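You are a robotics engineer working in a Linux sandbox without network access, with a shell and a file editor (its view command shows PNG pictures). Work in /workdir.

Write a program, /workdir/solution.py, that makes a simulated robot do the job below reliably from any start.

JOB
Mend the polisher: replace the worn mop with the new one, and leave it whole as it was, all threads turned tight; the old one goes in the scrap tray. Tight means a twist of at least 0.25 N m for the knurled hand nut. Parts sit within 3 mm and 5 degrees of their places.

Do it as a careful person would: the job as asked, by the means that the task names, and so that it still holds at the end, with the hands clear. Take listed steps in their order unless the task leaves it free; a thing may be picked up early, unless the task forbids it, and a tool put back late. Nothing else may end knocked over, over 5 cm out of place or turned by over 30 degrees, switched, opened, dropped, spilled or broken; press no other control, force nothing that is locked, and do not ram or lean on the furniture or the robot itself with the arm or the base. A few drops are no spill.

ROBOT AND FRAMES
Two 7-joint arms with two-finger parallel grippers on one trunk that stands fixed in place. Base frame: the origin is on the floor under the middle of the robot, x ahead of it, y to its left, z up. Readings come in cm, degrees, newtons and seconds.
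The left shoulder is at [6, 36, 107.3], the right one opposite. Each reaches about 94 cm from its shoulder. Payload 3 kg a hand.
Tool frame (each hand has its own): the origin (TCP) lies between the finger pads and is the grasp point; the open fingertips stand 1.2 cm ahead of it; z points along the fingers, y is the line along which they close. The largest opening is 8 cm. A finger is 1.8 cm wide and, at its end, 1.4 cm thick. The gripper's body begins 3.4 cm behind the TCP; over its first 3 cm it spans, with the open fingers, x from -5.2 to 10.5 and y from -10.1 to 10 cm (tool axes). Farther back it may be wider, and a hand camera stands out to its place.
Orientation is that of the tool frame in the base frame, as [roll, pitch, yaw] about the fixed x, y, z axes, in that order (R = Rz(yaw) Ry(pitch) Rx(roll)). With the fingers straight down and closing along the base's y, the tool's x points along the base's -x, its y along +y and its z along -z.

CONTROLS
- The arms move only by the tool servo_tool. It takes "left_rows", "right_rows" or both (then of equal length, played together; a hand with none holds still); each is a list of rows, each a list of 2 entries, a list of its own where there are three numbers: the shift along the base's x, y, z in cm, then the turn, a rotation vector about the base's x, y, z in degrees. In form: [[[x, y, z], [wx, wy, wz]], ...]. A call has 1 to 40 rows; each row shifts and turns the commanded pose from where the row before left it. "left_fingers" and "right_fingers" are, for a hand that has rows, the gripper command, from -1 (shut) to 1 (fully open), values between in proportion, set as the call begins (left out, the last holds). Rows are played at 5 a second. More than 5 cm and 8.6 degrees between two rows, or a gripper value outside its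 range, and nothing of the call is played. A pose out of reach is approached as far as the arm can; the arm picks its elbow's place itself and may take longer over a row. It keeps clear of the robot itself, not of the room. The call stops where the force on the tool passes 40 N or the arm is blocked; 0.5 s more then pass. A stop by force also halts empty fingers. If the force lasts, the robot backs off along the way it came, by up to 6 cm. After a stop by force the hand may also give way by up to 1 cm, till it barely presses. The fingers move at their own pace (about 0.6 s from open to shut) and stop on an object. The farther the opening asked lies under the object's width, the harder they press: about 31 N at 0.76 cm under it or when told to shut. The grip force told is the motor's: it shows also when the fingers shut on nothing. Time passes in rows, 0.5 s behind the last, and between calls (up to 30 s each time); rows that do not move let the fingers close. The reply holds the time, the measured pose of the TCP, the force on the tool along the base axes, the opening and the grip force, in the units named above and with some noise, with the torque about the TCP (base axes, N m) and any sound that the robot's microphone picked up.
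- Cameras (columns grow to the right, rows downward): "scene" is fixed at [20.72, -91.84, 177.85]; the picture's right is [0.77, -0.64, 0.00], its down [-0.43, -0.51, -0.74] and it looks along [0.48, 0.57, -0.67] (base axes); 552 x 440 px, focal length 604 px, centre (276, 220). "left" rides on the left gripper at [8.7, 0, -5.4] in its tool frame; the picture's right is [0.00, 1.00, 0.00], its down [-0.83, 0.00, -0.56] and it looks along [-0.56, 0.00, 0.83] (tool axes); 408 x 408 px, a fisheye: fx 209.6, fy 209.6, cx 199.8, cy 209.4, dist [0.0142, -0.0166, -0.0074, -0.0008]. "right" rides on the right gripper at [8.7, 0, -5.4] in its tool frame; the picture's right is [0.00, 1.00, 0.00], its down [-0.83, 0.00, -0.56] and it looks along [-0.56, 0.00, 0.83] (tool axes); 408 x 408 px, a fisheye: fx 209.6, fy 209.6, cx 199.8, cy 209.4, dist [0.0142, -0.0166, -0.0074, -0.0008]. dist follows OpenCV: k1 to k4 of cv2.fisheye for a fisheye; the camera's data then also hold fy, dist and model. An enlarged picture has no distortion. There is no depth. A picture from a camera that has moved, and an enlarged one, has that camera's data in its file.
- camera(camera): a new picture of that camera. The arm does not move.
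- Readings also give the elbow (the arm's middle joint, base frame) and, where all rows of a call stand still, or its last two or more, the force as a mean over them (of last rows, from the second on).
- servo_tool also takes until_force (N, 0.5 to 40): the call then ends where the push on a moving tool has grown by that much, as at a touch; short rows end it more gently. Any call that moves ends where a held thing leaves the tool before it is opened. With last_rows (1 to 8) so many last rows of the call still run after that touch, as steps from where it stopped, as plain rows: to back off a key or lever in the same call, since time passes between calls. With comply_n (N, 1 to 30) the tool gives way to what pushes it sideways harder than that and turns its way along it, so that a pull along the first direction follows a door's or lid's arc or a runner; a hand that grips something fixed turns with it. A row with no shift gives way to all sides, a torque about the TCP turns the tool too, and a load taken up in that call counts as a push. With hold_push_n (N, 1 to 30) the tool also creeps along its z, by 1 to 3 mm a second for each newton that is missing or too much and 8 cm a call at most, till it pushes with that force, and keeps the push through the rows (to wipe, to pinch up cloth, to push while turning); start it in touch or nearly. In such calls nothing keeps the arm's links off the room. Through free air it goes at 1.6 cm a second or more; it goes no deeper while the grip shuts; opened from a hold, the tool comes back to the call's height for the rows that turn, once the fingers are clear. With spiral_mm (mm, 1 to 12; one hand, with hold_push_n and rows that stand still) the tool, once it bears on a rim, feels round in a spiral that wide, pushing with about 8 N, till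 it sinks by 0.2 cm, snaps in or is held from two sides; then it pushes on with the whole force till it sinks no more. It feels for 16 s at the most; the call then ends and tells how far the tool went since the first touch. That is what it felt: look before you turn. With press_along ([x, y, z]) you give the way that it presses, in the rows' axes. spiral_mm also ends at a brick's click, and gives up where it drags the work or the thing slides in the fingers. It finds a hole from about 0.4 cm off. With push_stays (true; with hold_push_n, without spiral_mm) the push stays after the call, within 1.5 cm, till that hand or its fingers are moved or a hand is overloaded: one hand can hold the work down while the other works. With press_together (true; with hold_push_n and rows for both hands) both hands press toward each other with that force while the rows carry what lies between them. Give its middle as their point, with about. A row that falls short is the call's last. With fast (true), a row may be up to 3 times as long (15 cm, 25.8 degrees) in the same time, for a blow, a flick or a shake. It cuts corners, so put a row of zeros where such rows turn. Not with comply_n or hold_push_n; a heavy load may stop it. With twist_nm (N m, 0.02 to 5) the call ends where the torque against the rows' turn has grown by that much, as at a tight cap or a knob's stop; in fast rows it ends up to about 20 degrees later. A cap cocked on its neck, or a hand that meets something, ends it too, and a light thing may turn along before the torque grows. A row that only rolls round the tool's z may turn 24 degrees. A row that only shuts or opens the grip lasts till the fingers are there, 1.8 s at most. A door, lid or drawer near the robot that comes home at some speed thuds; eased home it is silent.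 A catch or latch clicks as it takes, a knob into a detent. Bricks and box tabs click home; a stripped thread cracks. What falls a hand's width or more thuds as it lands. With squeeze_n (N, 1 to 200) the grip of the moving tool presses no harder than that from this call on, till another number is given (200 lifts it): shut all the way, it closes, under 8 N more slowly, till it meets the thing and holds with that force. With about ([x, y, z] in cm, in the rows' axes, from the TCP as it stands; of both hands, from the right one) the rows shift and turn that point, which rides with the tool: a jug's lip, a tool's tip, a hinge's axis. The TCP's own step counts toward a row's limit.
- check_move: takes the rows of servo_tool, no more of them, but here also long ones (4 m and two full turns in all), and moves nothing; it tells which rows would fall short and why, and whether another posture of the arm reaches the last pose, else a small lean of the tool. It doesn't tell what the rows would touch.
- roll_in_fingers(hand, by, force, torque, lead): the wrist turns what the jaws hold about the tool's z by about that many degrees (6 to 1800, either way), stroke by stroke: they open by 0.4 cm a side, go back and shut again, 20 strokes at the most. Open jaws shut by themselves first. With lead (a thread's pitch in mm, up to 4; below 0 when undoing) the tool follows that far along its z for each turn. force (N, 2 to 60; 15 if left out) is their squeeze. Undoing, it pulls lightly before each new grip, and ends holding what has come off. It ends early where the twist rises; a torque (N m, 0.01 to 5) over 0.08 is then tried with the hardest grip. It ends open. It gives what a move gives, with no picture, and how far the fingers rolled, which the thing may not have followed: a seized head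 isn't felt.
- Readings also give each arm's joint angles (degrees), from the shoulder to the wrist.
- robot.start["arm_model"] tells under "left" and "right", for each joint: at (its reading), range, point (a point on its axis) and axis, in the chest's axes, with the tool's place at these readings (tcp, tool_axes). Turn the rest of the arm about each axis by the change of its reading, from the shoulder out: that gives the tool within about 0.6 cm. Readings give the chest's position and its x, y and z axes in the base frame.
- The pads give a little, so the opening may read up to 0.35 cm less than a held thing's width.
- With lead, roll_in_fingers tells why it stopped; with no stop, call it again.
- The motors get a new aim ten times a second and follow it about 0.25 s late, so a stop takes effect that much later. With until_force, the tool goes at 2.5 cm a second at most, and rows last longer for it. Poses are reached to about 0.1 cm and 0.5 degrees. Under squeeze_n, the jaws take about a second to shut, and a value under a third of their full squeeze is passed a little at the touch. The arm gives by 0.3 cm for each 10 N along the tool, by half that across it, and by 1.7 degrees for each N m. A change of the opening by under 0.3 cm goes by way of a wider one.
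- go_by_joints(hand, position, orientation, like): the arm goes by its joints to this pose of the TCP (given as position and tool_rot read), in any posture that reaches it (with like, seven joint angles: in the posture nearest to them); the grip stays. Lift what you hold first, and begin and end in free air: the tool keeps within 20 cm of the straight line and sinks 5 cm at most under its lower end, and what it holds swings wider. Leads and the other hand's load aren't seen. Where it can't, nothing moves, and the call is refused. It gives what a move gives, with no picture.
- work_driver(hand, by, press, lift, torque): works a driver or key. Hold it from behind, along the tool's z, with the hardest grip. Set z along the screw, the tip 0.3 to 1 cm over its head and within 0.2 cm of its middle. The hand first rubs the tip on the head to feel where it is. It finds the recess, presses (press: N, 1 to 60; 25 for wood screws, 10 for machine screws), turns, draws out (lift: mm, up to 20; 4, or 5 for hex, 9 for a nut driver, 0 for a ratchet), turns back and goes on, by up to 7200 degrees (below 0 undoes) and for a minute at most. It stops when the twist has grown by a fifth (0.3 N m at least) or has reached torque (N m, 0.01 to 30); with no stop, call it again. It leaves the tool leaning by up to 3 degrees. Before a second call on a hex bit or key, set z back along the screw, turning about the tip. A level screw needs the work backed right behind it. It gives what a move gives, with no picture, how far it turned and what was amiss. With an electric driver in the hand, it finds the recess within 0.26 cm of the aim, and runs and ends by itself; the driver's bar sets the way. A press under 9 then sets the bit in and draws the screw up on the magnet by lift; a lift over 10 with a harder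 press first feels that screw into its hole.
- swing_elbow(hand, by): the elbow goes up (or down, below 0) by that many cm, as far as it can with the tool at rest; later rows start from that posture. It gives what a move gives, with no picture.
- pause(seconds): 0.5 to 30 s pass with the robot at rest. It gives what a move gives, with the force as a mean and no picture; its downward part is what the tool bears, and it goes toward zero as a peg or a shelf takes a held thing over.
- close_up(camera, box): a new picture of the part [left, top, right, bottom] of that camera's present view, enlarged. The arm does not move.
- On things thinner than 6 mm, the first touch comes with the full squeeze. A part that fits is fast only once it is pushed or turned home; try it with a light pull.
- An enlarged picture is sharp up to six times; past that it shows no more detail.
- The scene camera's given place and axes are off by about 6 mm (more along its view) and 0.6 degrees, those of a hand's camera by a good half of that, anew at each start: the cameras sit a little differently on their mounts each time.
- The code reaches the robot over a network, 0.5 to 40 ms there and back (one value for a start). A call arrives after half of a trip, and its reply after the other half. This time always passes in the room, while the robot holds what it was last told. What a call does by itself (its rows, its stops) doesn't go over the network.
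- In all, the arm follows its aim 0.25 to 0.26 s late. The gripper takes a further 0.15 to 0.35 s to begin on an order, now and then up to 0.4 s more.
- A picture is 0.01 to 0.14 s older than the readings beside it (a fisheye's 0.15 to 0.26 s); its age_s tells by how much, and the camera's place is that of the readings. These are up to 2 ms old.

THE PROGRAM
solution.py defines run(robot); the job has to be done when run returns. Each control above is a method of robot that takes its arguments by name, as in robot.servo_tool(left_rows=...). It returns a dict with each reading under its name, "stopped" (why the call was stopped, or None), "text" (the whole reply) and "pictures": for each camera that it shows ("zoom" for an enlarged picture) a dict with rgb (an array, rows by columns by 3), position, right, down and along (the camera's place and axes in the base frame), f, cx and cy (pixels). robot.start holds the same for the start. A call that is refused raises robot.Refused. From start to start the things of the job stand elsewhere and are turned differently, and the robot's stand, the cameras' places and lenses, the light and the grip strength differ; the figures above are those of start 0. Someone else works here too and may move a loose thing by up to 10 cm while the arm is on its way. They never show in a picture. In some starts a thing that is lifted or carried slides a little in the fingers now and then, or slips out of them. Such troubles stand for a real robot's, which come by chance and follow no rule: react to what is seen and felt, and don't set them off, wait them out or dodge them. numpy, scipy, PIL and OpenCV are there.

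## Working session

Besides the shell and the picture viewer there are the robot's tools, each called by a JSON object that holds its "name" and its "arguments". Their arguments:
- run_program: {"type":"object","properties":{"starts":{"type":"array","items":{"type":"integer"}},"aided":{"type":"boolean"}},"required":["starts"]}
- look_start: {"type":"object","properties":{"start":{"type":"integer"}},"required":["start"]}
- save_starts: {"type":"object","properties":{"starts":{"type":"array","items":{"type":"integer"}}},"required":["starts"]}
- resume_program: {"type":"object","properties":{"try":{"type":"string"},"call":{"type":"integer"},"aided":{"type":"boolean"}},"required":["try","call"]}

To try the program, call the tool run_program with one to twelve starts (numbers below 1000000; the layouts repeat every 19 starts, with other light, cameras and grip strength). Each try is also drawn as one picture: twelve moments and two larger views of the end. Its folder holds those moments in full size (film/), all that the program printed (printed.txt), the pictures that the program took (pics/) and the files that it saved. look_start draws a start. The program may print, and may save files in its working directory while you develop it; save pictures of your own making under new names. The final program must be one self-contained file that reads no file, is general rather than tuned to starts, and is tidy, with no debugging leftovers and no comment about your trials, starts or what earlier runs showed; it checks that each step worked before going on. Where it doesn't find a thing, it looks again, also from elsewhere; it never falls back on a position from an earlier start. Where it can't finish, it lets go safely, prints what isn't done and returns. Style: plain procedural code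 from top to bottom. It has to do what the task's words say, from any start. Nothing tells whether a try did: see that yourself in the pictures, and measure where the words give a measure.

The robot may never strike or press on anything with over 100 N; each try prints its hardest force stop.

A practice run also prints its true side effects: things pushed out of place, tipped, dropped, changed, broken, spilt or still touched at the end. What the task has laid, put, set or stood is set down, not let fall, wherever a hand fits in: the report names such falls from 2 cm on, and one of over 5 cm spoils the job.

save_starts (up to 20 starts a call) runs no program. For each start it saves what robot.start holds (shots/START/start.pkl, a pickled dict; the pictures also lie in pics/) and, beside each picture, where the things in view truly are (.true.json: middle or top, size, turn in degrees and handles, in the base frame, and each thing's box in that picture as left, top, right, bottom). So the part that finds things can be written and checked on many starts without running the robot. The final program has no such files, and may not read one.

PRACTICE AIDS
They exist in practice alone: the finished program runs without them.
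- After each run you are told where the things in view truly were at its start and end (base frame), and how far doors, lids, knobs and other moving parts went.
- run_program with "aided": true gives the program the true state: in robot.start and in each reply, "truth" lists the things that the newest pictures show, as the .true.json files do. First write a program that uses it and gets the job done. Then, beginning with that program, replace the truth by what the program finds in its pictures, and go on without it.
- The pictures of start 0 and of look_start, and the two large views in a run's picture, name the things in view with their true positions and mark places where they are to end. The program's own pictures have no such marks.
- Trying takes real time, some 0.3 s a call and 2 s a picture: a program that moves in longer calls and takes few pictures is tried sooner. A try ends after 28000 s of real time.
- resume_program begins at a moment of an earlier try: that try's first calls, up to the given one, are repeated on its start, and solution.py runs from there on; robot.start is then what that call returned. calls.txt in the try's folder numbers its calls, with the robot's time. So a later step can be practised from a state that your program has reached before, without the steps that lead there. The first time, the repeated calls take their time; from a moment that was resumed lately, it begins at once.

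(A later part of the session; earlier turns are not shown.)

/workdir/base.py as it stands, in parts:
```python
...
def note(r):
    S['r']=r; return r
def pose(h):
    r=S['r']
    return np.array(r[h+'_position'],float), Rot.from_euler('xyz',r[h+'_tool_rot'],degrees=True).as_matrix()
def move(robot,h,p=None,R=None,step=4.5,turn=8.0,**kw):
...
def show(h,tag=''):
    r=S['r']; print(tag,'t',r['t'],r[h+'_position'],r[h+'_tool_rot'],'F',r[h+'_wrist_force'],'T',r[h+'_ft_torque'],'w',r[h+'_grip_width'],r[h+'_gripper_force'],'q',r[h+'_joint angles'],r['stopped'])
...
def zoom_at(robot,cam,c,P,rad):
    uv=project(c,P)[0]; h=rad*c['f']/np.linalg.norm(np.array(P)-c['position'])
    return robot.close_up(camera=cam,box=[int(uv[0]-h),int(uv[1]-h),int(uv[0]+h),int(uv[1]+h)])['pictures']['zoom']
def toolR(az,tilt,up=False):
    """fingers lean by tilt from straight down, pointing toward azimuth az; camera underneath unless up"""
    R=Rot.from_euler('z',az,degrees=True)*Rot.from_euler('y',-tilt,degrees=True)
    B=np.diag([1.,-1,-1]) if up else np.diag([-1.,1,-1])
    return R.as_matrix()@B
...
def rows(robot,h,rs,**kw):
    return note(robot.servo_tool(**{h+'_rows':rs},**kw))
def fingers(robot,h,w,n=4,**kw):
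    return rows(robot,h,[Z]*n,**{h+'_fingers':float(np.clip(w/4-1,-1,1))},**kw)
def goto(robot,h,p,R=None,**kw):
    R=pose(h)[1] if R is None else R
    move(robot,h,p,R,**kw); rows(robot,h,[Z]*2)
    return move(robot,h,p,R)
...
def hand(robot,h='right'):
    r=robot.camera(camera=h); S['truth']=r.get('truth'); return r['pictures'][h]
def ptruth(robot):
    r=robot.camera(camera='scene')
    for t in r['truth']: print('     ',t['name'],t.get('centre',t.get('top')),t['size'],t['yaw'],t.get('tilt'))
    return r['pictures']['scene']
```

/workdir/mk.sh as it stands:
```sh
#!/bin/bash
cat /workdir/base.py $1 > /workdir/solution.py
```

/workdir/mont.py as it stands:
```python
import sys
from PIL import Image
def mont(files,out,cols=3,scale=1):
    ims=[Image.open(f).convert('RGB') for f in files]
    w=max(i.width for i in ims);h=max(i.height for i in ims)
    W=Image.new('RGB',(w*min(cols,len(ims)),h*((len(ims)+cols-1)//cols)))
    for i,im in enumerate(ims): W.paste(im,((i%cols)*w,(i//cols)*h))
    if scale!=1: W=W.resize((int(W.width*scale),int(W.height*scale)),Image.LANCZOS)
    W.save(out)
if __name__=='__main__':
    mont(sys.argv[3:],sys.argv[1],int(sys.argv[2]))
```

```bash
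cd /workdir/runs/004_start1; cat printed.txt | head -20; ls pics; python3 /workdir/mont.py /workdir/pics/a.png 3 $(ls pics/*.png | tail -n +4 | grep -v scene); cat pics/*zoom.json
```

```text
 t 3.4 [78.55, -18.97, 101.92] [-179.9, 0.1, 79.9] F [0.8, 0.0, -0.5] T [0.03, -0.02, 0.0] w 7.98 0.0 q [10.6, 40.0, 4.0, 67.3, -2.8, 72.9, 114.6] None
 t 4.4 [78.52, -18.99, 102.03] [-179.9, 0.1, 80.0] F [-0.2, 0.6, 0.1] T [0.01, -0.03, -0.01] w 7.98 0.1 q [10.6, 40.0, 4.0, 67.3, -2.8, 72.9, 114.5] None
 t 5.4 [78.52, -18.99, 102.04] [-179.9, 0.1, 80.0] F [0.6, 0.1, -0.6] T [-0.01, 0.01, 0.01] w 7.98 0.0 q [10.6, 40.0, 4.0, 67.3, -2.8, 72.9, 114.5] None
 t 6.5 [78.52, -18.99, 102.04] [-179.9, 0.1, 80.0] F [-0.5, -0.5, -0.6] T [-0.04, 0.03, 0.01] w 7.98 0.0 q [10.6, 40.0, 4.0, 67.3, -2.8, 72.9, 114.5] None
 t 8.9 [78.54, -19.0, 101.92] [179.8, -0.3, 80.0] F [-0.6, 0.2, 0.3] T [-0.01, 0.02, 0.0] w 7.98 0.1 q [10.4, 39.7, 4.1, 68.1, -2.5, 72.1, 114.4] None
 t 13.7 [78.46, -19.0, 92.92] [179.9, -0.3, 80.0] F [0.1, -0.4, -0.2] T [0.0, 0.05, 0.03] w 4.0 0.2 q [10.7, 43.8, 3.4, 74.4, -2.4, 61.7, 114.3] None
grip t 15.9 [78.48, -19.01, 92.92] [-180.0, -0.1, 79.9] F [0.6, -0.3, 1.1] T [0.02, 0.15, 0.01] w 2.12 38.1 q [10.8, 44.0, 3.3, 74.0, -2.5, 62.1, 114.5] None
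pull t 17.3 [78.48, -19.01, 92.92] [-179.9, -0.1, 79.9] F [2.6, 0.8, -2.8] T [0.03, 0.14, -0.01] w 2.12 38.2 q [10.8, 44.0, 3.3, 74.0, -2.5, 62.1, 114.5] None
pull t 18.6 [78.48, -19.01, 92.93] [-180.0, -0.1, 79.9] F [0.5, -0.7, -8.0] T [0.01, 0.09, -0.02] w 2.11 37.8 q [10.8, 43.9, 3.3, 74.1, -2.5, 62.0, 114.5] None
pull t 20.0 [78.48, -18.95, 93.37] [179.7, 0.0, 79.9] F [0.3, -0.4, 0.1] T [-0.02, -0.02, 0.01] w 2.11 38.0 q [10.9, 43.5, 3.3, 74.3, -2.6, 62.0, 114.6] None
pull t 21.3 [78.46, -18.97, 93.54] [179.7, -0.1, 79.9] F [0.6, -0.8, -0.8] T [-0.01, -0.03, -0.02] w 2.11 38.1 q [10.9, 43.4, 3.3, 74.2, -2.6, 62.2, 114.6] None
pull t 22.6 [78.46, -18.96, 93.63] [179.7, -0.1, 79.9] F [-1.1, 0.5, -0.1] T [0.01, 0.02, -0.01] w 2.11 38.5 q [10.9, 43.3, 3.3, 74.1, -2.6, 62.4, 114.6] None
pull t 24.0 [78.47, -18.94, 93.82] [179.8, -0.1, 79.9] F [-0.8, 0.5, 0.0] T [0.02, 0.0, 0.02] w 2.11 38.2 q [10.9, 43.2, 3.3, 74.0, -2.6, 62.6, 114.6] None
pull t 25.3 [78.47, -18.94, 93.91] [179.8, -0.1, 79.9] F [-0.1, -0.2, -0.3] T [-0.01, -0.02, -0.02] w 2.11 38.1 q [11.0, 43.1, 3.2, 74.0, -2.6, 62.7, 114.6] None
pull t 26.7 [78.48, -18.97, 94.15] [179.8, -0.1, 79.9] F [-0.4, 0.0, -0.7] T [0.03, -0.02, 0.02] w 2.11 38.1 q [11.0, 43.0, 3.2, 73.9, -2.5, 62.9, 114.5] None
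      new mop [91.4, -34.7, 75.6] [10.0, 10.0, 3.2] -147.0 0
      cotton mop [78.5, -19.0, 86.8] [10.0, 10.0, 3.2] -90.0 0
      clamp flange [78.5, -19.0, 89.0] [5.4, 5.4, 1.2] -90.0 0
      knurled hand nut [78.5, -19.0, 90.5] [4.4, 4.4, 1.8] -90.0 0
      end cap [78.5, -18.9, 93.7] [2.2, 2.2, 1.9] -89.0 0
000_left.json
000_left.png
000_right.json
000_right.png
000_scene.json
000_scene.png
009_right.json
009_right.png
010_zoom.json
010_zoom.png
016_right.json
016_right.png
017_zoom.json
017_zoom.png
030_scene.json
030_scene.png
031_zoom.json
031_zoom.png
033_scene.json
033_scene.png
034_zoom.json
034_zoom.png
{"position": [80.13, -10.4, 107.38], "right": [0.9845, -0.1752, 0.0026], "down": [-0.1468, -0.8168, 0.5578], "along": [-0.0956, -0.5496, -0.83], "f": 544.9, "cx": 209.4, "cy": 254.1, "age_s": 0.195}{"position": [80.09, -10.43, 98.37], "right": [0.9846, -0.1747, 0.0007], "down": [-0.1453, -0.8166, 0.5586], "along": [-0.097, -0.5501, -0.8295], "f": 427.5, "cx": 210.6, "cy": 11.8, "age_s": 0.188}{"position": [41.09, -71.62, 146.48], "right": [0.8174, -0.5761, 0.0], "down": [-0.3491, -0.4953, -0.7955], "along": [0.4583, 0.6502, -0.6059], "f": 3074.0, "cx": 268.0, "cy": 69.8, "age_s": 0.037}{"position": [41.09, -71.62, 146.48], "right": [0.8174, -0.5761, 0.0], "down": [-0.3491, -0.4953, -0.7955], "along": [0.4583, 0.6502, -0.6059], "f": 3074.0, "cx": 268.0, "cy": 69.8, "age_s": 0.031}
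```

View /workdir/pics/a.png

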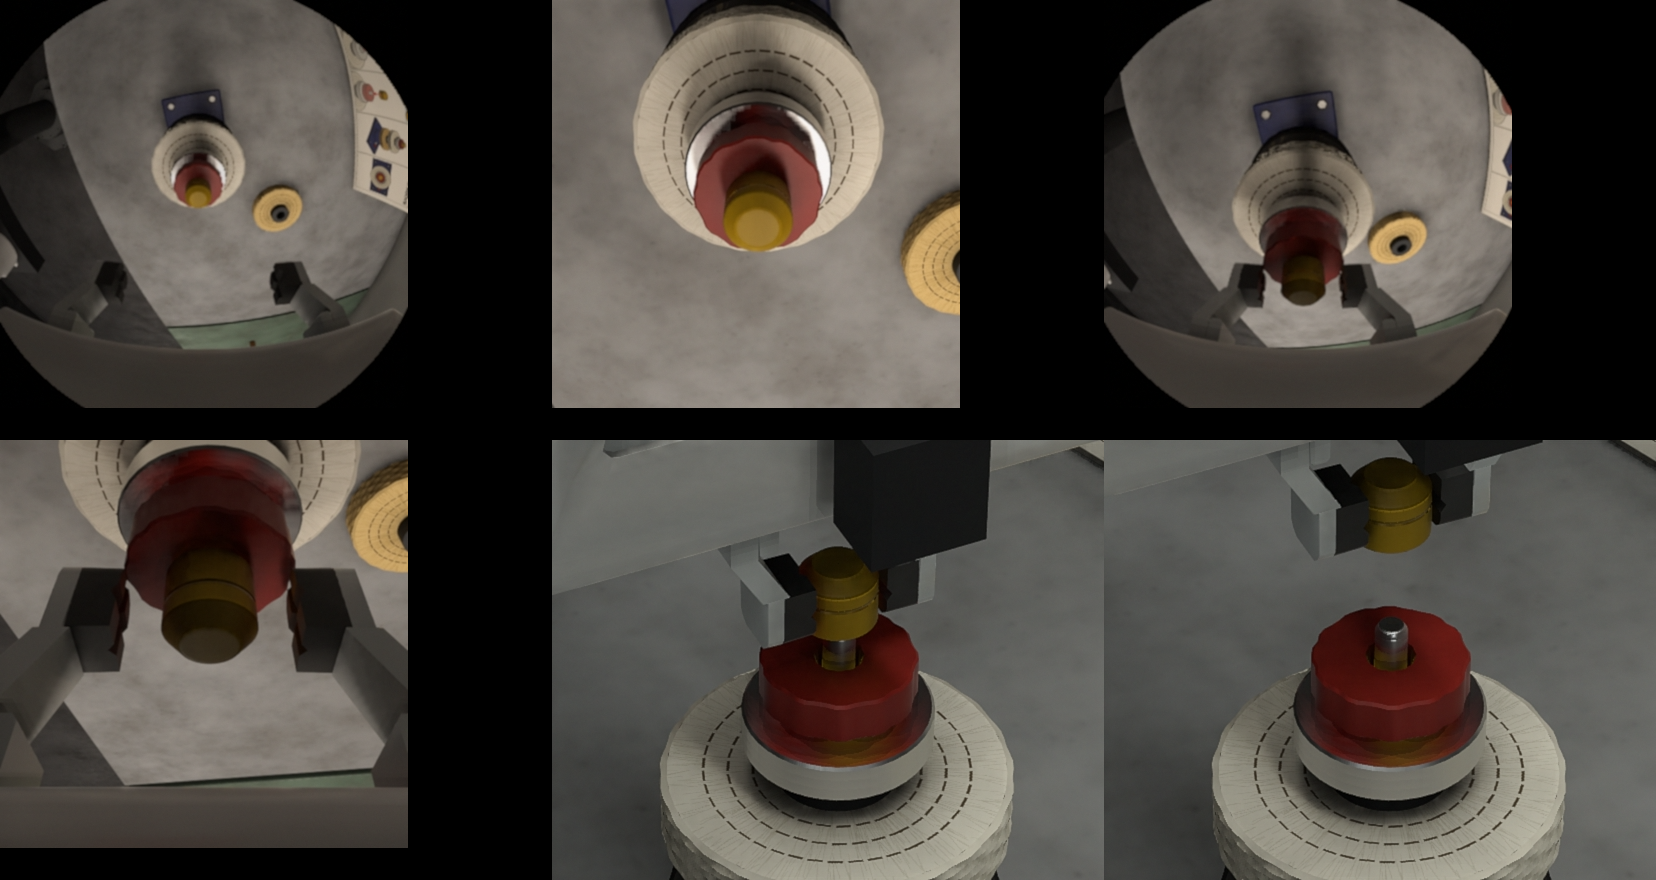

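```bash
cd /workdir; cat > e3.py <<'E'
up=np.array([0,0,1.])
def park(robot,h,xy,z,R,w):
    goto(robot,h,[xy[0],xy[1],pose(h)[0][2]],R)
    goto(robot,h,[xy[0],xy[1],z+1],R); show(h,'over')
    rows(robot,h,[[[0,0,-0.15],[0,0,0]]]*12,until_force=3); show(h,'down')
    fingers(robot,h,w); show(h,'open')
    move(robot,h,pose(h)[0]+8*up); k=hand(robot); zoom_at(robot,h,k,[xy[0],xy[1],75],5)
def run(robot):
    note(robot.start); c=robot.start['pictures']['scene']; h='right'
    A=np.array([78.5,-19,0])
    R=toolR(180,0,True)
    move(robot,h,A+102*up,R)
    fingers(robot,h,4)
    goto(robot,h,A+92.9*up,R); show(h)
    r=fingers(robot,h,0,6); show(h,'grip')
    r=rows(robot,h,[[[0,0,0.3],[0,0,0]]]*8); print(r['text'][-200:])
    move(robot,h,A+98*up)
    park(robot,h,(62,-25),75.4,R,4)
    move(robot,h,pose(h)[0]*[1,1,0]+100*up)
    move(robot,h,A+100*up,R,right_fingers=0.6)
    k=hand(robot); zoom_at(robot,h,k,A+91*up,4)
    goto(robot,h,A+91.1*up,R); show(h)
    r=fingers(robot,h,0,6); show(h,'grip nut')
    for i in range(6):
        r=rows(robot,h,[[[0,0,0],[0,0,4]]]*2+[Z]*2,twist_nm=1.5); show(h,'twist')
    ptruth(robot)
    r=note(robot.roll_in_fingers(hand=h,by=-360,force=30,lead=-1.5)); print(r['text']); ptruth(robot)
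    zoom_at(robot,'scene',c,A+92*up,6)
E
./mk.sh e3.py
```

```text
(no output)
```

{"name": "run_program", "arguments": {"starts": [1], "aided": true}}

```text
start 1: the program ran to its end; ended at 79 s after 37 calls; force stops 0; side effects: none; picture: runs/005_start1/film.png
truly, at the start (base frame, cm): new mop middle [91.4, -34.7, 75.6], turned -147.0 degrees; cotton mop middle [78.5, -19.0, 86.8], turned -90.0 degrees; clamp flange middle [78.5, -19.0, 89.0], turned -90.0 degrees; knurled hand nut middle [78.5, -19.0, 90.5], turned -90.0 degrees; end cap middle [78.5, -19.0, 92.4], turned -90.0 degrees; worn mop middle [78.5, -19.0, 81.6], turned -90.0 degrees; scrap tray top [84.5, 23.0, 74.4], turned -90.0 degrees
truly, at the end (base frame, cm): new mop middle [91.4, -34.7, 75.6], turned -147.0 degrees; cotton mop middle [78.5, -19.0, 86.8], turned -90.0 degrees; clamp flange middle [78.5, -19.0, 89.0], turned -90.0 degrees; knurled hand nut middle [78.5, -19.0, 90.7], turned -42.0 degrees; end cap middle [62.0, -25.0, 74.9], turned -90.0 degrees; worn mop middle [78.5, -19.0, 81.6], turned -90.0 degrees; scrap tray top [84.5, 23.0, 74.4], turned -90.0 degrees; leaflet middle [116.6, -10.8, 87.3], turned -82.0 degrees
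0.01] w 4.34 38.6 q [7.1, 45.6, 8.7, 74.3, -7.4, 60.8, 0.8] None
twist t 38.1 [78.45, -18.99, 91.17] [-179.7, -0.2, -156.2] F [2.0, 1.1, 1.8] T [0.05, -0.05, -0.05] w 4.34 37.6 q [6.3, 45.7, 9.9, 74.3, -8.5, 60.8, -6.4] None
twist t 39.5 [78.45, -19.0, 91.17] [-179.7, -0.1, -147.9] F [1.5, 0.4, 1.7] T [-0.03, -0.01, -0.01] w 4.34 37.7 q [5.3, 45.7, 11.3, 74.5, -9.7, 60.7, -14.1] None
twist t 40.8 [78.46, -19.0, 91.18] [-179.7, -0.2, -140.1] F [0.1, 0.5, 2.5] T [-0.16, -0.24, 0.03] w 4.34 38.4 q [4.4, 45.9, 12.6, 74.4, -10.7, 60.9, -21.4] None
twist t 42.2 [78.46, -19.0, 91.18] [-179.7, -0.3, -132.0] F [1.2, 0.1, 1.3] T [-0.21, -0.26, 0.01] w 4.34 38.1 q [3.5, 46.1, 13.9, 74.3, -11.9, 61.1, -29.0] None
      new mop [91.4, -34.7, 75.6] [10.0, 10.0, 3.2] -147.0 0
      cotton mop [78.5, -19.0, 86.8] [10.0, 10.0, 3.2] -90.0 0
      clamp flange [78.5, -19.0, 89.0] [5.4, 5.4, 1.2] -90.0 0
      knurled hand nut [78.5, -19.0, 90.5] [4.4, 4.4, 1.8] -42.0 0
      end cap [62.0, -25.0, 74.9] [2.2, 2.2, 1.9] -90.0 0
      worn mop [78.5, -19.0, 81.6] [10.0, 10.0, 3.2] -90.0 0
      scrap tray [84.5, 23.0, 74.4] [12.8, 12.8] -90.0 None
      leaflet [116.6, -10.8, 87.3] [42.0, 19.3, 26.5] -82.0 0
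t: 79.4
left_position: [57.21, 20.69, 120.34]
left_tool_rot: [180.0, 0.0, 180.0]
left_wrist_force: [-0.7, -0.1, 0.2]
left_mean force: [0.06, 0.34, -0.17]
left_ft_torque: [0.0, 0.02, 0.01]
left_grip_width: 8.01
left_gripper_force: 0.1
left_joint angles: [10.0, -5.2, 6.3, 105.0, 0.6, 80.1, 16.2]
left_elbow: [11.38, 34.49, 139.28]
right_position: [78.48, -18.98, 91.36]
right_tool_rot: [-179.5, 0.0, -132.0]
right_wrist_force: [1.1, -0.2, -0.2]
right_mean force: [0.05, 0.03, 0.07]
right_ft_torque: [0.0, 0.05, 0.01]
right_grip_width: 6.56
right_gripper_force: 0.1
right_joint angles: [6.1, 45.3, 10.2, 74.7, -8.8, 60.4, -30.4]
right_elbow: [33.84, -31.52, 123.76]
chest position: [0.01, 0.01, 107.31]
chest axes: [[1.0, 0.0, 0.0], [0.0, 1.0, 0.0], [0.0, 0.0, 1.0]]
fingers rolled: -360.0
strokes: 4
      new mop [91.4, -34.7, 75.6] [10.0, 10.0, 3.2] -147.0 0
      cotton mop [78.5, -19.0, 86.8] [10.0, 10.0, 3.2] -90.0 0
      clamp flange [78.5, -19.0, 89.0] [5.4, 5.4, 1.2] -90.0 0
      knurled hand nut [78.5, -19.0, 90.7] [4.4, 4.4, 1.8] -42.0 0
      end cap [62.0, -25.0, 74.9] [2.2, 2.2, 1.9] -90.0 0
      worn mop [78.5, -19.0, 81.6] [10.0, 10.0, 3.2] -90.0 0
      scrap tray [84.5, 23.0, 74.4] [12.8, 12.8] -90.0 None
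      leaflet [116.6, -10.8, 87.3] [42.0, 19.3, 26.5] -82.0 0
```

```bash
cd /workdir/runs/005_start1; cat printed.txt; cat calls.txt | tail -15
```

```text
 t 8.4 [78.48, -19.03, 92.91] [-180.0, 0.0, -180.0] F [-0.2, -1.2, 0.0] T [-0.01, 0.02, -0.02] w 4.01 0.1 q [8.5, 44.1, 6.7, 74.0, -5.3, 62.2, 15.8] None
grip t 10.6 [78.49, -19.01, 92.91] [-180.0, 0.0, -180.0] F [-0.8, 0.4, -1.0] T [0.0, 0.03, 0.04] w 2.12 38.2 q [8.5, 44.2, 6.7, 74.0, -5.3, 62.2, 15.8] None
 -30.99, 124.91]
right joints allow a turn about the tool's z of: [110.0, -240.0]
chest position: [0.02, 0.01, 107.31]
chest axes: [[1.0, 0.0, -0.0001], [0.0, 1.0, 0.0], [0.0001, 0.0, 1.0]]
heard: pop
over t 21.2 [61.96, -24.93, 76.43] [-180.0, 0.0, -180.0] F [0.2, -0.4, 0.0] T [0.04, -0.01, 0.0] w 2.12 38.4 q [6.2, 34.8, 4.5, 120.6, -6.1, 24.8, 15.4] None
down t 23.6 [61.94, -24.96, 75.44] [-180.0, 0.0, -180.0] F [0.2, -0.5, 0.3] T [0.0, -0.01, -0.01] w 2.12 38.1 q [6.4, 36.2, 4.2, 120.2, -6.2, 23.8, 15.5] stopped in row 9 (right hand): the force on the tool changed by as much as was asked; the commanded pose now lies on the row's line, as far along as the tool got
open t 25.3 [61.94, -24.97, 75.43] [-180.0, 0.0, -180.0] F [-0.3, 0.4, -0.3] T [-0.01, -0.02, -0.03] w 4.02 0.1 q [6.4, 36.2, 4.2, 120.2, -6.2, 23.8, 15.5] None
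 t 32.0 [78.45, -18.95, 91.17] [-179.9, -0.2, 180.0] F [-0.6, 0.2, 0.5] T [0.02, 0.03, -0.02] w 6.43 0.1 q [8.9, 45.4, 6.1, 74.2, -5.0, 60.8, 15.7] None
grip nut t 34.1 [78.45, -18.98, 91.16] [-179.9, -0.2, 180.0] F [1.5, 1.4, -0.5] T [-0.15, -0.09, 0.1] w 4.34 38.0 q [8.9, 45.4, 6.1, 74.3, -5.0, 60.8, 15.7] None
twist t 35.5 [78.45, -18.98, 91.16] [-179.8, -0.2, -172.2] F [-2.0, -0.4, 4.8] T [-0.05, 0.08, -0.03] w 4.34 38.0 q [8.1, 45.5, 7.3, 74.3, -6.2, 60.8, 8.4] None
twist t 36.8 [78.45, -18.99, 91.16] [-179.8, -0.2, -163.9] F [-0.2, -1.3, 3.3] T [-0.07, -0.11, -0.01] w 4.34 38.6 q [7.1, 45.6, 8.7, 74.3, -7.4, 60.8, 0.8] None
twist t 38.1 [78.45, -18.99, 91.17] [-179.7, -0.2, -156.2] F [2.0, 1.1, 1.8] T [0.05, -0.05, -0.05] w 4.34 37.6 q [6.3, 45.7, 9.9, 74.3, -8.5, 60.8, -6.4] None
twist t 39.5 [78.45, -19.0, 91.17] [-179.7, -0.1, -147.9] F [1.5, 0.4, 1.7] T [-0.03, -0.01, -0.01] w 4.34 37.7 q [5.3, 45.7, 11.3, 74.5, -9.7, 60.7, -14.1] None
twist t 40.8 [78.46, -19.0, 91.18] [-179.7, -0.2, -140.1] F [0.1, 0.5, 2.5] T [-0.16, -0.24, 0.03] w 4.34 38.4 q [4.4, 45.9, 12.6, 74.4, -10.7, 60.9, -21.4] None
twist t 42.2 [78.46, -19.0, 91.18] [-179.7, -0.3, -132.0] F [1.2, 0.1, 1.3] T [-0.21, -0.26, 0.01] w 4.34 38.1 q [3.5, 46.1, 13.9, 74.3, -11.9, 61.1, -29.0] None
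      new mop [91.4, -34.7, 75.6] [10.0, 10.0, 3.2] -147.0 0
      cotton mop [78.5, -19.0, 86.8] [10.0, 10.0, 3.2] -90.0 0
      clamp flange [78.5, -19.0, 89.0] [5.4, 5.4, 1.2] -90.0 0
      knurled hand nut [78.5, -19.0, 90.5] [4.4, 4.4, 1.8] -42.0 0
      end cap [62.0, -25.0, 74.9] [2.2, 2.2, 1.9] -90.0 0
      worn mop [78.5, -19.0, 81.6] [10.0, 10.0, 3.2] -90.0 0
      scrap tray [84.5, 23.0, 74.4] [12.8, 12.8] -90.0 None
      leaflet [116.6, -10.8, 87.3] [42.0, 19.3, 26.5] -82.0 0
t: 79.4
left_position: [57.21, 20.69, 120.34]
left_tool_rot: [180.0, 0.0, 180.0]
left_wrist_force: [-0.7, -0.1, 0.2]
left_mean force: [0.06, 0.34, -0.17]
left_ft_torque: [0.0, 0.02, 0.01]
left_grip_width: 8.01
left_gripper_force: 0.1
left_joint angles: [10.0, -5.2, 6.3, 105.0, 0.6, 80.1, 16.2]
left_elbow: [11.38, 34.49, 139.28]
right_position: [78.48, -18.98, 91.36]
right_tool_rot: [-179.5, 0.0, -132.0]
right_wrist_force: [1.1, -0.2, -0.2]
right_mean force: [0.05, 0.03, 0.07]
right_ft_torque: [0.0, 0.05, 0.01]
right_grip_width: 6.56
right_gripper_force: 0.1
right_joint angles: [6.1, 45.3, 10.2, 74.7, -8.8, 60.4, -30.4]
right_elbow: [33.84, -31.52, 123.76]
chest position: [0.01, 0.01, 107.31]
chest axes: [[1.0, 0.0, 0.0], [0.0, 1.0, 0.0], [0.0, 0.0, 1.0]]
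fingers rolled: -360.0
strokes: 4
      new mop [91.4, -34.7, 75.6] [10.0, 10.0, 3.2] -147.0 0
      cotton mop [78.5, -19.0, 86.8] [10.0, 10.0, 3.2] -90.0 0
      clamp flange [78.5, -19.0, 89.0] [5.4, 5.4, 1.2] -90.0 0
      knurled hand nut [78.5, -19.0, 90.7] [4.4, 4.4, 1.8] -42.0 0
      end cap [62.0, -25.0, 74.9] [2.2, 2.2, 1.9] -90.0 0
      worn mop [78.5, -19.0, 81.6] [10.0, 10.0, 3.2] -90.0 0
      scrap tray [84.5, 23.0, 74.4] [12.8, 12.8] -90.0 None
      leaflet [116.6, -10.8, 87.3] [42.0, 19.3, 26.5] -82.0 0
23 29.1 s close_up
24 30.3 s servo_tool
25 31.2 s servo_tool
26 32.0 s servo_tool
27 34.1 s servo_tool
28 35.5 s servo_tool
29 36.8 s servo_tool
30 38.1 s servo_tool
31 39.5 s servo_tool
32 40.8 s servo_tool
33 42.2 s servo_tool
34 42.2 s camera
35 79.4 s roll_in_fingers
36 79.4 s camera
37 79.5 s close_up
```

```bash
cd /workdir; cat > e4.py <<'E'
up=np.array([0,0,1.])
def run(robot):
    note(robot.start); c=ptruth(robot); h='right'
    A=np.array([78.5,-19,0])
    for i in range(8):
        r=note(robot.roll_in_fingers(hand=h,by=-360,force=20,lead=-1.5)); show(h); print(r['text'].split('chest axes')[1][50:]); print({k:v for k,v in r.items() if not k.startswith(('left','right','chest','truth','text'))})
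        rr=robot.camera(camera='scene'); print([t for t in rr['truth'] if 'nut' in t['name']])
        if r['right_gripper_force']>5: break
    zoom_at(robot,'scene',c,A+92*up,6)
    r=rows(robot,h,[[[0,0,0.3],[0,0,0]]]*12,until_force=6); show(h)
    zoom_at(robot,'scene',c,A+92*up,4)
    k=hand(robot); zoom_at(robot,h,k,A+93*up,4)
E
./mk.sh e4.py
```

```text
(no output)
```

{"name": "resume_program", "arguments": {"try": "005_start1", "call": 35, "aided": true}}

```text
start 1: the program ran to its end; ended at 264 s after 16 calls; force stops 0; side effects: ph nut is still touched; picture: runs/006_start1/film.png
truly, at the start (base frame, cm): new mop middle [91.4, -34.7, 75.6], turned -147.0 degrees; cotton mop middle [78.5, -19.0, 86.8], turned -90.0 degrees; clamp flange middle [78.5, -19.0, 89.0], turned -90.0 degrees; knurled hand nut middle [78.5, -19.0, 90.5], turned -90.0 degrees; end cap middle [78.5, -19.0, 92.4], turned -90.0 degrees; worn mop middle [78.5, -19.0, 81.6], turned -90.0 degrees; scrap tray top [84.5, 23.0, 74.4], turned -90.0 degrees
truly, at the end (base frame, cm): new mop middle [91.4, -34.7, 75.6], turned -147.0 degrees; cotton mop middle [78.5, -19.0, 86.8], turned -90.0 degrees; clamp flange middle [78.5, -19.0, 89.0], turned -90.0 degrees; knurled hand nut middle [78.5, -19.0, 95.7], turned -52.0 degrees; end cap middle [62.0, -25.0, 74.9], turned -90.0 degrees; worn mop middle [78.5, -19.0, 81.6], turned -90.0 degrees; scrap tray top [84.5, 23.0, 74.4], turned -90.0 degrees; leaflet middle [116.6, -10.8, 87.3], turned -82.0 degrees
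ray [84.5, 23.0, 74.4] [12.8, 12.8] -90.0 None
      leaflet [116.6, -10.8, 87.3] [42.0, 19.3, 26.5] -82.0 0
 t 118.4 [78.5, -18.99, 91.54] [-179.2, -0.1, -131.9] F [0.0, 0.1, -0.3] T [-0.04, 0.0, 0.01] w 6.63 0.1 q [7.5, 45.0, 8.2, 74.9, -7.4, 60.3, -31.1] None
0]]
fingers rolled: -360.0
strokes: 4
{'stopped': None, 't': 118.4, 'fingers rolled': -360.0, 'strokes': 4, 'pictures': {}}
[{'name': 'knurled hand nut', 'centre': [78.5, -19.0, 90.9], 'size': [4.4, 4.4, 1.8], 'yaw': -42.0, 'tilt': 0, 'foot_top_z': [90.0, 91.8]}]
 t 157.7 [78.51, -18.97, 91.73] [-178.7, -0.1, -131.7] F [-0.5, -0.5, -0.6] T [-0.04, 0.03, 0.01] w 6.63 0.0 q [8.4, 44.6, 7.1, 75.3, -7.1, 59.9, -31.3] None
0]]
fingers rolled: -360.0
strokes: 4
{'stopped': None, 't': 157.7, 'fingers rolled': -360.0, 'strokes': 4, 'pictures': {}}
[{'name': 'knurled hand nut', 'centre': [78.5, -19.0, 91.0], 'size': [4.4, 4.4, 1.8], 'yaw': -42.0, 'tilt': 0, 'foot_top_z': [90.1, 91.9]}]
 t 196.7 [78.48, -19.01, 91.92] [-177.9, -0.4, -131.5] F [0.0, 0.0, 0.5] T [-0.03, -0.01, -0.04] w 6.63 0.1 q [9.1, 44.2, 6.3, 75.5, -7.3, 59.8, -31.3] None
0]]
fingers rolled: -360.0
strokes: 4
{'stopped': None, 't': 196.7, 'fingers rolled': -360.0, 'strokes': 4, 'pictures': {}}
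[{'name': 'knurled hand nut', 'centre': [78.5, -19.0, 91.2], 'size': [4.4, 4.4, 1.8], 'yaw': -42.0, 'tilt': 0, 'foot_top_z': [90.3, 92.1]}]
 t 236.1 [78.48, -19.0, 92.08] [-177.1, -0.7, -131.3] F [0.2, 0.3, -0.2] T [0.0, 0.0, -0.04] w 6.68 0.1 q [9.7, 43.9, 5.7, 75.9, -7.8, 59.5, -31.0] None
0]]
fingers rolled: -360.0
strokes: 4
{'stopped': None, 't': 236.1, 'fingers rolled': -360.0, 'strokes': 4, 'pictures': {}}
[{'name': 'knurled hand nut', 'centre': [78.5, -19.0, 91.4], 'size': [4.4, 4.4, 1.8], 'yaw': -42.0, 'tilt': 0, 'foot_top_z': [90.5, 92.3]}]
 t 260.9 [78.48, -19.02, 92.71] [177.4, 0.3, 39.0] F [-0.4, 0.0, 0.2] T [0.01, -0.04, -0.01] w 4.36 18.9 q [-9.4, 48.8, 33.8, 74.3, -30.3, 64.7, -190.9] it has come off its thread and is still held
0]]
fingers rolled: -350.0
strokes: 3
stopped: it has come off its thread and is still held
{'stopped': 'it has come off its thread and is still held', 't': 260.9, 'fingers rolled': -350.0, 'strokes': 3, 'pictures': {}}
[{'name': 'knurled hand nut', 'centre': [78.5, -19.0, 92.0], 'size': [4.4, 4.4, 1.8], 'yaw': -52.0, 'tilt': 2, 'foot_top_z': [91.0, 93.0]}]
 t 263.9 [78.47, -19.03, 96.46] [177.4, 0.2, 39.0] F [0.3, 1.0, -0.5] T [0.04, 0.03, 0.0] w 4.35 37.2 q [-9.6, 46.5, 34.7, 72.6, -29.1, 68.4, -191.8] None
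```

```bash
cd /workdir/runs/006*; cat printed.txt; tail -3 calls.txt;  python3 /workdir/mont.py /workdir/pics/a.png 3 $(ls pics/*zoom.png | tail -n 3)
```

```text
      new mop [91.4, -34.7, 75.6] [10.0, 10.0, 3.2] -147.0 0
      cotton mop [78.5, -19.0, 86.8] [10.0, 10.0, 3.2] -90.0 0
      clamp flange [78.5, -19.0, 89.0] [5.4, 5.4, 1.2] -90.0 0
      knurled hand nut [78.5, -19.0, 90.7] [4.4, 4.4, 1.8] -42.0 0
      end cap [62.0, -25.0, 74.9] [2.2, 2.2, 1.9] -90.0 0
      worn mop [78.5, -19.0, 81.6] [10.0, 10.0, 3.2] -90.0 0
      scrap tray [84.5, 23.0, 74.4] [12.8, 12.8] -90.0 None
      leaflet [116.6, -10.8, 87.3] [42.0, 19.3, 26.5] -82.0 0
 t 118.4 [78.5, -18.99, 91.54] [-179.2, -0.1, -131.9] F [0.0, 0.1, -0.3] T [-0.04, 0.0, 0.01] w 6.63 0.1 q [7.5, 45.0, 8.2, 74.9, -7.4, 60.3, -31.1] None
0]]
fingers rolled: -360.0
strokes: 4
{'stopped': None, 't': 118.4, 'fingers rolled': -360.0, 'strokes': 4, 'pictures': {}}
[{'name': 'knurled hand nut', 'centre': [78.5, -19.0, 90.9], 'size': [4.4, 4.4, 1.8], 'yaw': -42.0, 'tilt': 0, 'foot_top_z': [90.0, 91.8]}]
 t 157.7 [78.51, -18.97, 91.73] [-178.7, -0.1, -131.7] F [-0.5, -0.5, -0.6] T [-0.04, 0.03, 0.01] w 6.63 0.0 q [8.4, 44.6, 7.1, 75.3, -7.1, 59.9, -31.3] None
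0]]
fingers rolled: -360.0
strokes: 4
{'stopped': None, 't': 157.7, 'fingers rolled': -360.0, 'strokes': 4, 'pictures': {}}
[{'name': 'knurled hand nut', 'centre': [78.5, -19.0, 91.0], 'size': [4.4, 4.4, 1.8], 'yaw': -42.0, 'tilt': 0, 'foot_top_z': [90.1, 91.9]}]
 t 196.7 [78.48, -19.01, 91.92] [-177.9, -0.4, -131.5] F [0.0, 0.0, 0.5] T [-0.03, -0.01, -0.04] w 6.63 0.1 q [9.1, 44.2, 6.3, 75.5, -7.3, 59.8, -31.3] None
0]]
fingers rolled: -360.0
strokes: 4
{'stopped': None, 't': 196.7, 'fingers rolled': -360.0, 'strokes': 4, 'pictures': {}}
[{'name': 'knurled hand nut', 'centre': [78.5, -19.0, 91.2], 'size': [4.4, 4.4, 1.8], 'yaw': -42.0, 'tilt': 0, 'foot_top_z': [90.3, 92.1]}]
 t 236.1 [78.48, -19.0, 92.08] [-177.1, -0.7, -131.3] F [0.2, 0.3, -0.2] T [0.0, 0.0, -0.04] w 6.68 0.1 q [9.7, 43.9, 5.7, 75.9, -7.8, 59.5, -31.0] None
0]]
fingers rolled: -360.0
strokes: 4
{'stopped': None, 't': 236.1, 'fingers rolled': -360.0, 'strokes': 4, 'pictures': {}}
[{'name': 'knurled hand nut', 'centre': [78.5, -19.0, 91.4], 'size': [4.4, 4.4, 1.8], 'yaw': -42.0, 'tilt': 0, 'foot_top_z': [90.5, 92.3]}]
 t 260.9 [78.48, -19.02, 92.71] [177.4, 0.3, 39.0] F [-0.4, 0.0, 0.2] T [0.01, -0.04, -0.01] w 4.36 18.9 q [-9.4, 48.8, 33.8, 74.3, -30.3, 64.7, -190.9] it has come off its thread and is still held
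0]]
fingers rolled: -350.0
strokes: 3
stopped: it has come off its thread and is still held
{'stopped': 'it has come off its thread and is still held', 't': 260.9, 'fingers rolled': -350.0, 'strokes': 3, 'pictures': {}}
[{'name': 'knurled hand nut', 'centre': [78.5, -19.0, 92.0], 'size': [4.4, 4.4, 1.8], 'yaw': -52.0, 'tilt': 2, 'foot_top_z': [91.0, 93.0]}]
 t 263.9 [78.47, -19.03, 96.46] [177.4, 0.2, 39.0] F [0.3, 1.0, -0.5] T [0.04, 0.03, 0.0] w 4.35 37.2 q [-9.6, 46.5, 34.7, 72.6, -29.1, 68.4, -191.8] None
49 263.9 s close_up
50 264.0 s camera
51 264.0 s close_up
```

View /workdir/pics/a.png

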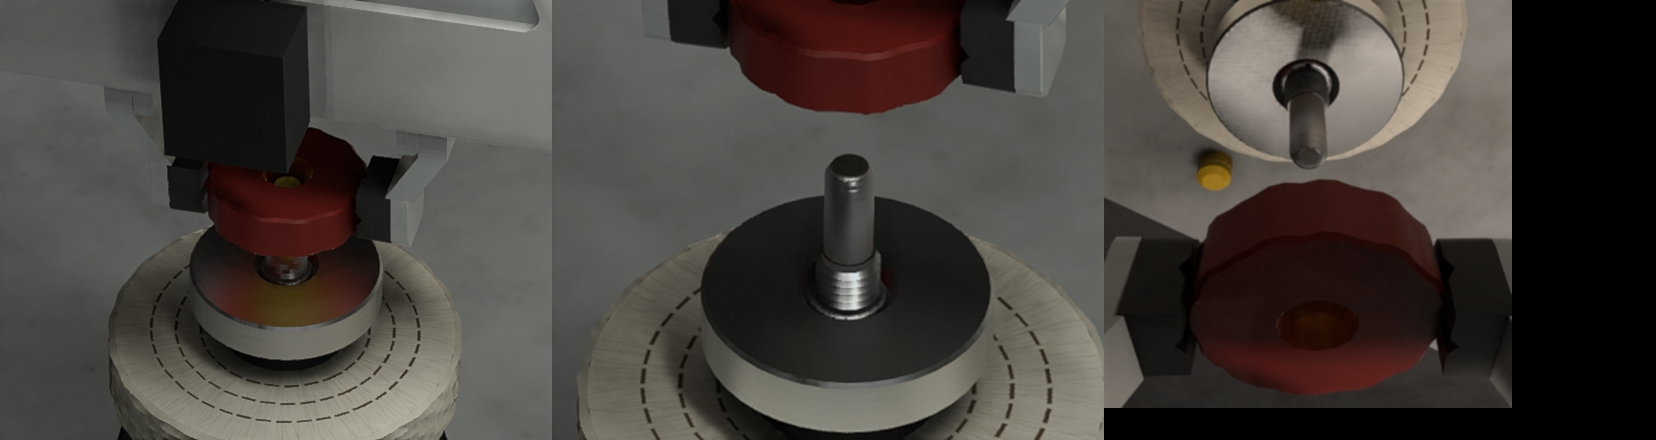

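```bash
cd /workdir; cat > e5.py <<'E'
up=np.array([0,0,1.])
def park(robot,h,p,R,w,back=None):
    goto(robot,h,[p[0],p[1],pose(h)[0][2]],R)
    goto(robot,h,[p[0],p[1],p[2]+1],R); show(h,'over')
    rows(robot,h,[[[0,0,-0.15],[0,0,0]]]*12,until_force=3); show(h,'down')
    fingers(robot,h,w); show(h,'open')
    move(robot,h,pose(h)[0]+6*up); k=hand(robot); zoom_at(robot,h,k,[p[0],p[1],76],5)
def gp(xy,zc,az,th,a=0.45):
    d=np.array([np.cos(np.radians(az)),np.sin(np.radians(az)),0]); t=np.radians(th)
    return np.array([xy[0],xy[1],zc+1.2*np.cos(t)+0.9*np.sin(t)])-a*d
def run(robot):
    note(robot.start if 'right_position' in robot.start else robot.pause(seconds=0.5)); c=ptruth(robot); h='right'
    A=np.array([78.5,-19,0]); R=toolR(180,0,True)
    move(robot,h,A+98*up,toolR(270,0,True)); move(robot,h,A+98*up,R)
    park(robot,h,(62,-15,74.8+0.7),R,6.5)
    move(robot,h,pose(h)[0]*[1,1,0]+98*up)
    move(robot,h,A+98*up,R,right_fingers=1)
    goto(robot,h,A+89.8*up,R); show(h)
    r=fingers(robot,h,0,6); show(h,'grip flange')
    r=rows(robot,h,[[[0,0,0.5],[0,0,0]]]*12,until_force=8); show(h)
    zoom_at(robot,'scene',c,A+90*up,4)
    park(robot,h,(62,-5,75.4),R,8)
    move(robot,h,pose(h)[0]*[1,1,0]+99*up)
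    az,th=80,50; R=toolR(az,th,True)
    move(robot,h,gp(A,99,az,th),R,right_fingers=0.4); show(h)
    goto(robot,h,gp(A,94,az,th),R); show(h)
    k=hand(robot); zoom_at(robot,h,k,A+88*up,5)
    goto(robot,h,gp(A,87.35,az,th),R); show(h)
    r=fingers(robot,h,0,6); show(h,'grip cotton')
    zoom_at(robot,'scene',c,A+90*up,12)
    k=hand(robot); zoom_at(robot,h,k,A+88*up,3)
    for i in range(4):
        r=rows(robot,h,[[[0,0,0.5],[0,0,0]]]*4+[Z]*3,until_force=8); show(h)
    ptruth(robot)
    zoom_at(robot,'scene',c,A+88*up,8)
    k=hand(robot); zoom_at(robot,h,k,A+96*up,3)
E
./mk.sh e5.py
```

```text
(no output)
```

{"name": "resume_program", "arguments": {"try": "006_start1", "call": 51, "aided": true}}

```text
start 1: the program ran to its end; ended at 325 s after 55 calls; force stops 0; side effects: ph felt is still touched; picture: runs/007_start1/film.png
truly, at the start (base frame, cm): new mop middle [91.4, -34.7, 75.6], turned -147.0 degrees; cotton mop middle [78.5, -19.0, 86.8], turned -90.0 degrees; clamp flange middle [78.5, -19.0, 89.0], turned -90.0 degrees; knurled hand nut middle [78.5, -19.0, 90.5], turned -90.0 degrees; end cap middle [78.5, -19.0, 92.4], turned -90.0 degrees; worn mop middle [78.5, -19.0, 81.6], turned -90.0 degrees; scrap tray top [84.5, 23.0, 74.4], turned -90.0 degrees
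truly, at the end (base frame, cm): new mop middle [91.4, -34.7, 75.6], turned -147.0 degrees; spacer middle [78.5, -19.0, 84.2], turned -90.0 degrees; cotton mop middle [78.5, -19.0, 94.8], turned -90.0 degrees; clamp flange middle [62.0, -5.1, 74.6], turned -96.0 degrees; knurled hand nut middle [62.0, -15.0, 74.9], turned 89.0 degrees; end cap middle [62.0, -25.0, 74.9], turned -90.0 degrees; worn mop middle [78.5, -19.0, 81.6], turned -90.0 degrees; scrap tray top [84.5, 23.0, 74.4], turned -90.0 degrees; leaflet middle [116.6, -10.8, 87.3], turned -82.0 degrees
[-0.03, 0.02, -0.01] w 5.33 38.6 q [12.4, 42.5, 1.2, 72.0, -0.9, 65.4, 13.2] None
over t 300.5 [62.02, -5.05, 76.39] [179.7, 0.2, 180.0] F [0.6, 0.3, -0.1] T [0.02, 0.0, -0.02] w 5.29 36.3 q [25.3, 42.7, 3.7, 104.9, -4.4, 32.3, 31.6] None
down t 302.5 [62.05, -5.07, 75.53] [179.8, 0.2, 180.0] F [1.3, -0.1, -0.1] T [-0.02, -0.01, -0.02] w 5.29 36.2 q [25.3, 43.8, 3.5, 104.3, -4.4, 31.7, 31.6] stopped in row 7 (right hand): the force on the tool changed by as much as was asked; the commanded pose now lies on the row's line, as far along as the tool got
open t 304.2 [62.05, -5.07, 75.53] [179.8, 0.2, -179.9] F [-0.1, 0.1, 0.4] T [-0.02, 0.0, 0.02] w 7.99 0.0 q [25.3, 43.8, 3.5, 104.3, -4.4, 31.7, 31.6] None
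 t 309.9 [78.39, -19.55, 100.55] [180.0, -50.0, 80.2] F [-0.3, 0.0, 0.2] T [-0.01, 0.0, 0.0] w 5.63 0.0 q [0.7, 34.5, 3.9, 86.8, 56.3, 59.8, 72.9] None
 t 312.5 [78.46, -19.45, 95.44] [179.9, -49.9, 79.9] F [0.5, 0.5, 0.3] T [0.03, 0.0, 0.01] w 5.63 0.1 q [0.6, 38.5, 4.6, 87.3, 58.1, 56.4, 69.0] None
 t 315.2 [78.36, -19.44, 88.79] [-179.6, -50.0, 80.0] F [-0.5, -0.5, 0.1] T [-0.01, 0.0, 0.0] w 5.63 0.1 q [0.1, 44.8, 5.7, 86.2, 59.8, 53.8, 64.1] None
grip cotton t 317.4 [78.4, -19.4, 88.79] [179.6, -50.2, 80.5] F [-0.7, 0.5, 0.5] T [0.02, 0.01, 0.0] w 3.44 38.1 q [0.0, 44.8, 5.9, 86.3, 60.2, 53.4, 63.5] None
 t 319.4 [78.44, -19.42, 90.79] [179.6, -50.2, 80.5] F [-0.9, 0.9, -1.0] T [-0.01, 0.03, -0.01] w 3.44 37.5 q [0.0, 42.8, 5.7, 86.8, 59.6, 54.2, 64.9] None
 t 321.4 [78.41, -19.39, 92.83] [179.6, -50.2, 80.5] F [-0.9, -0.3, -1.4] T [-0.01, -0.01, 0.01] w 3.44 37.9 q [0.1, 40.9, 5.5, 87.2, 58.9, 55.2, 66.5] None
 t 323.3 [78.45, -19.39, 94.78] [179.6, -50.2, 80.5] F [0.4, 1.1, -0.5] T [0.0, -0.03, 0.0] w 3.44 37.6 q [0.1, 39.2, 5.3, 87.3, 58.2, 56.1, 68.0] None
 t 325.2 [78.46, -19.35, 96.82] [179.6, -50.2, 80.5] F [0.2, 0.1, -1.3] T [0.01, -0.02, -0.01] w 3.44 37.5 q [0.2, 37.5, 5.1, 87.3, 57.5, 57.2, 69.7] None
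      new mop [91.4, -34.7, 75.6] [10.0, 10.0, 3.2] -147.0 0
      spacer [78.5, -19.0, 84.2] [3.2, 3.2, 2.0] -90.0 0
      cotton mop [78.5, -19.0, 94.8] [10.0, 10.0, 3.2] -90.0 0
      clamp flange [62.0, -5.1, 74.6] [5.4, 5.4, 1.2] -96.0 0
      knurled hand nut [62.0, -15.0, 74.9] [4.4, 4.4, 1.8] 89.0 0
      end cap [62.0, -25.0, 74.9] [2.2, 2.2, 1.9] -90.0 0
      worn mop [78.5, -19.0, 81.6] [10.0, 10.0, 3.2] -90.0 0
      scrap tray [84.5, 23.0, 74.4] [12.8, 12.8] -90.0 None
      leaflet [116.6, -10.8, 87.3] [42.0, 19.3, 26.5] -82.0 0
```

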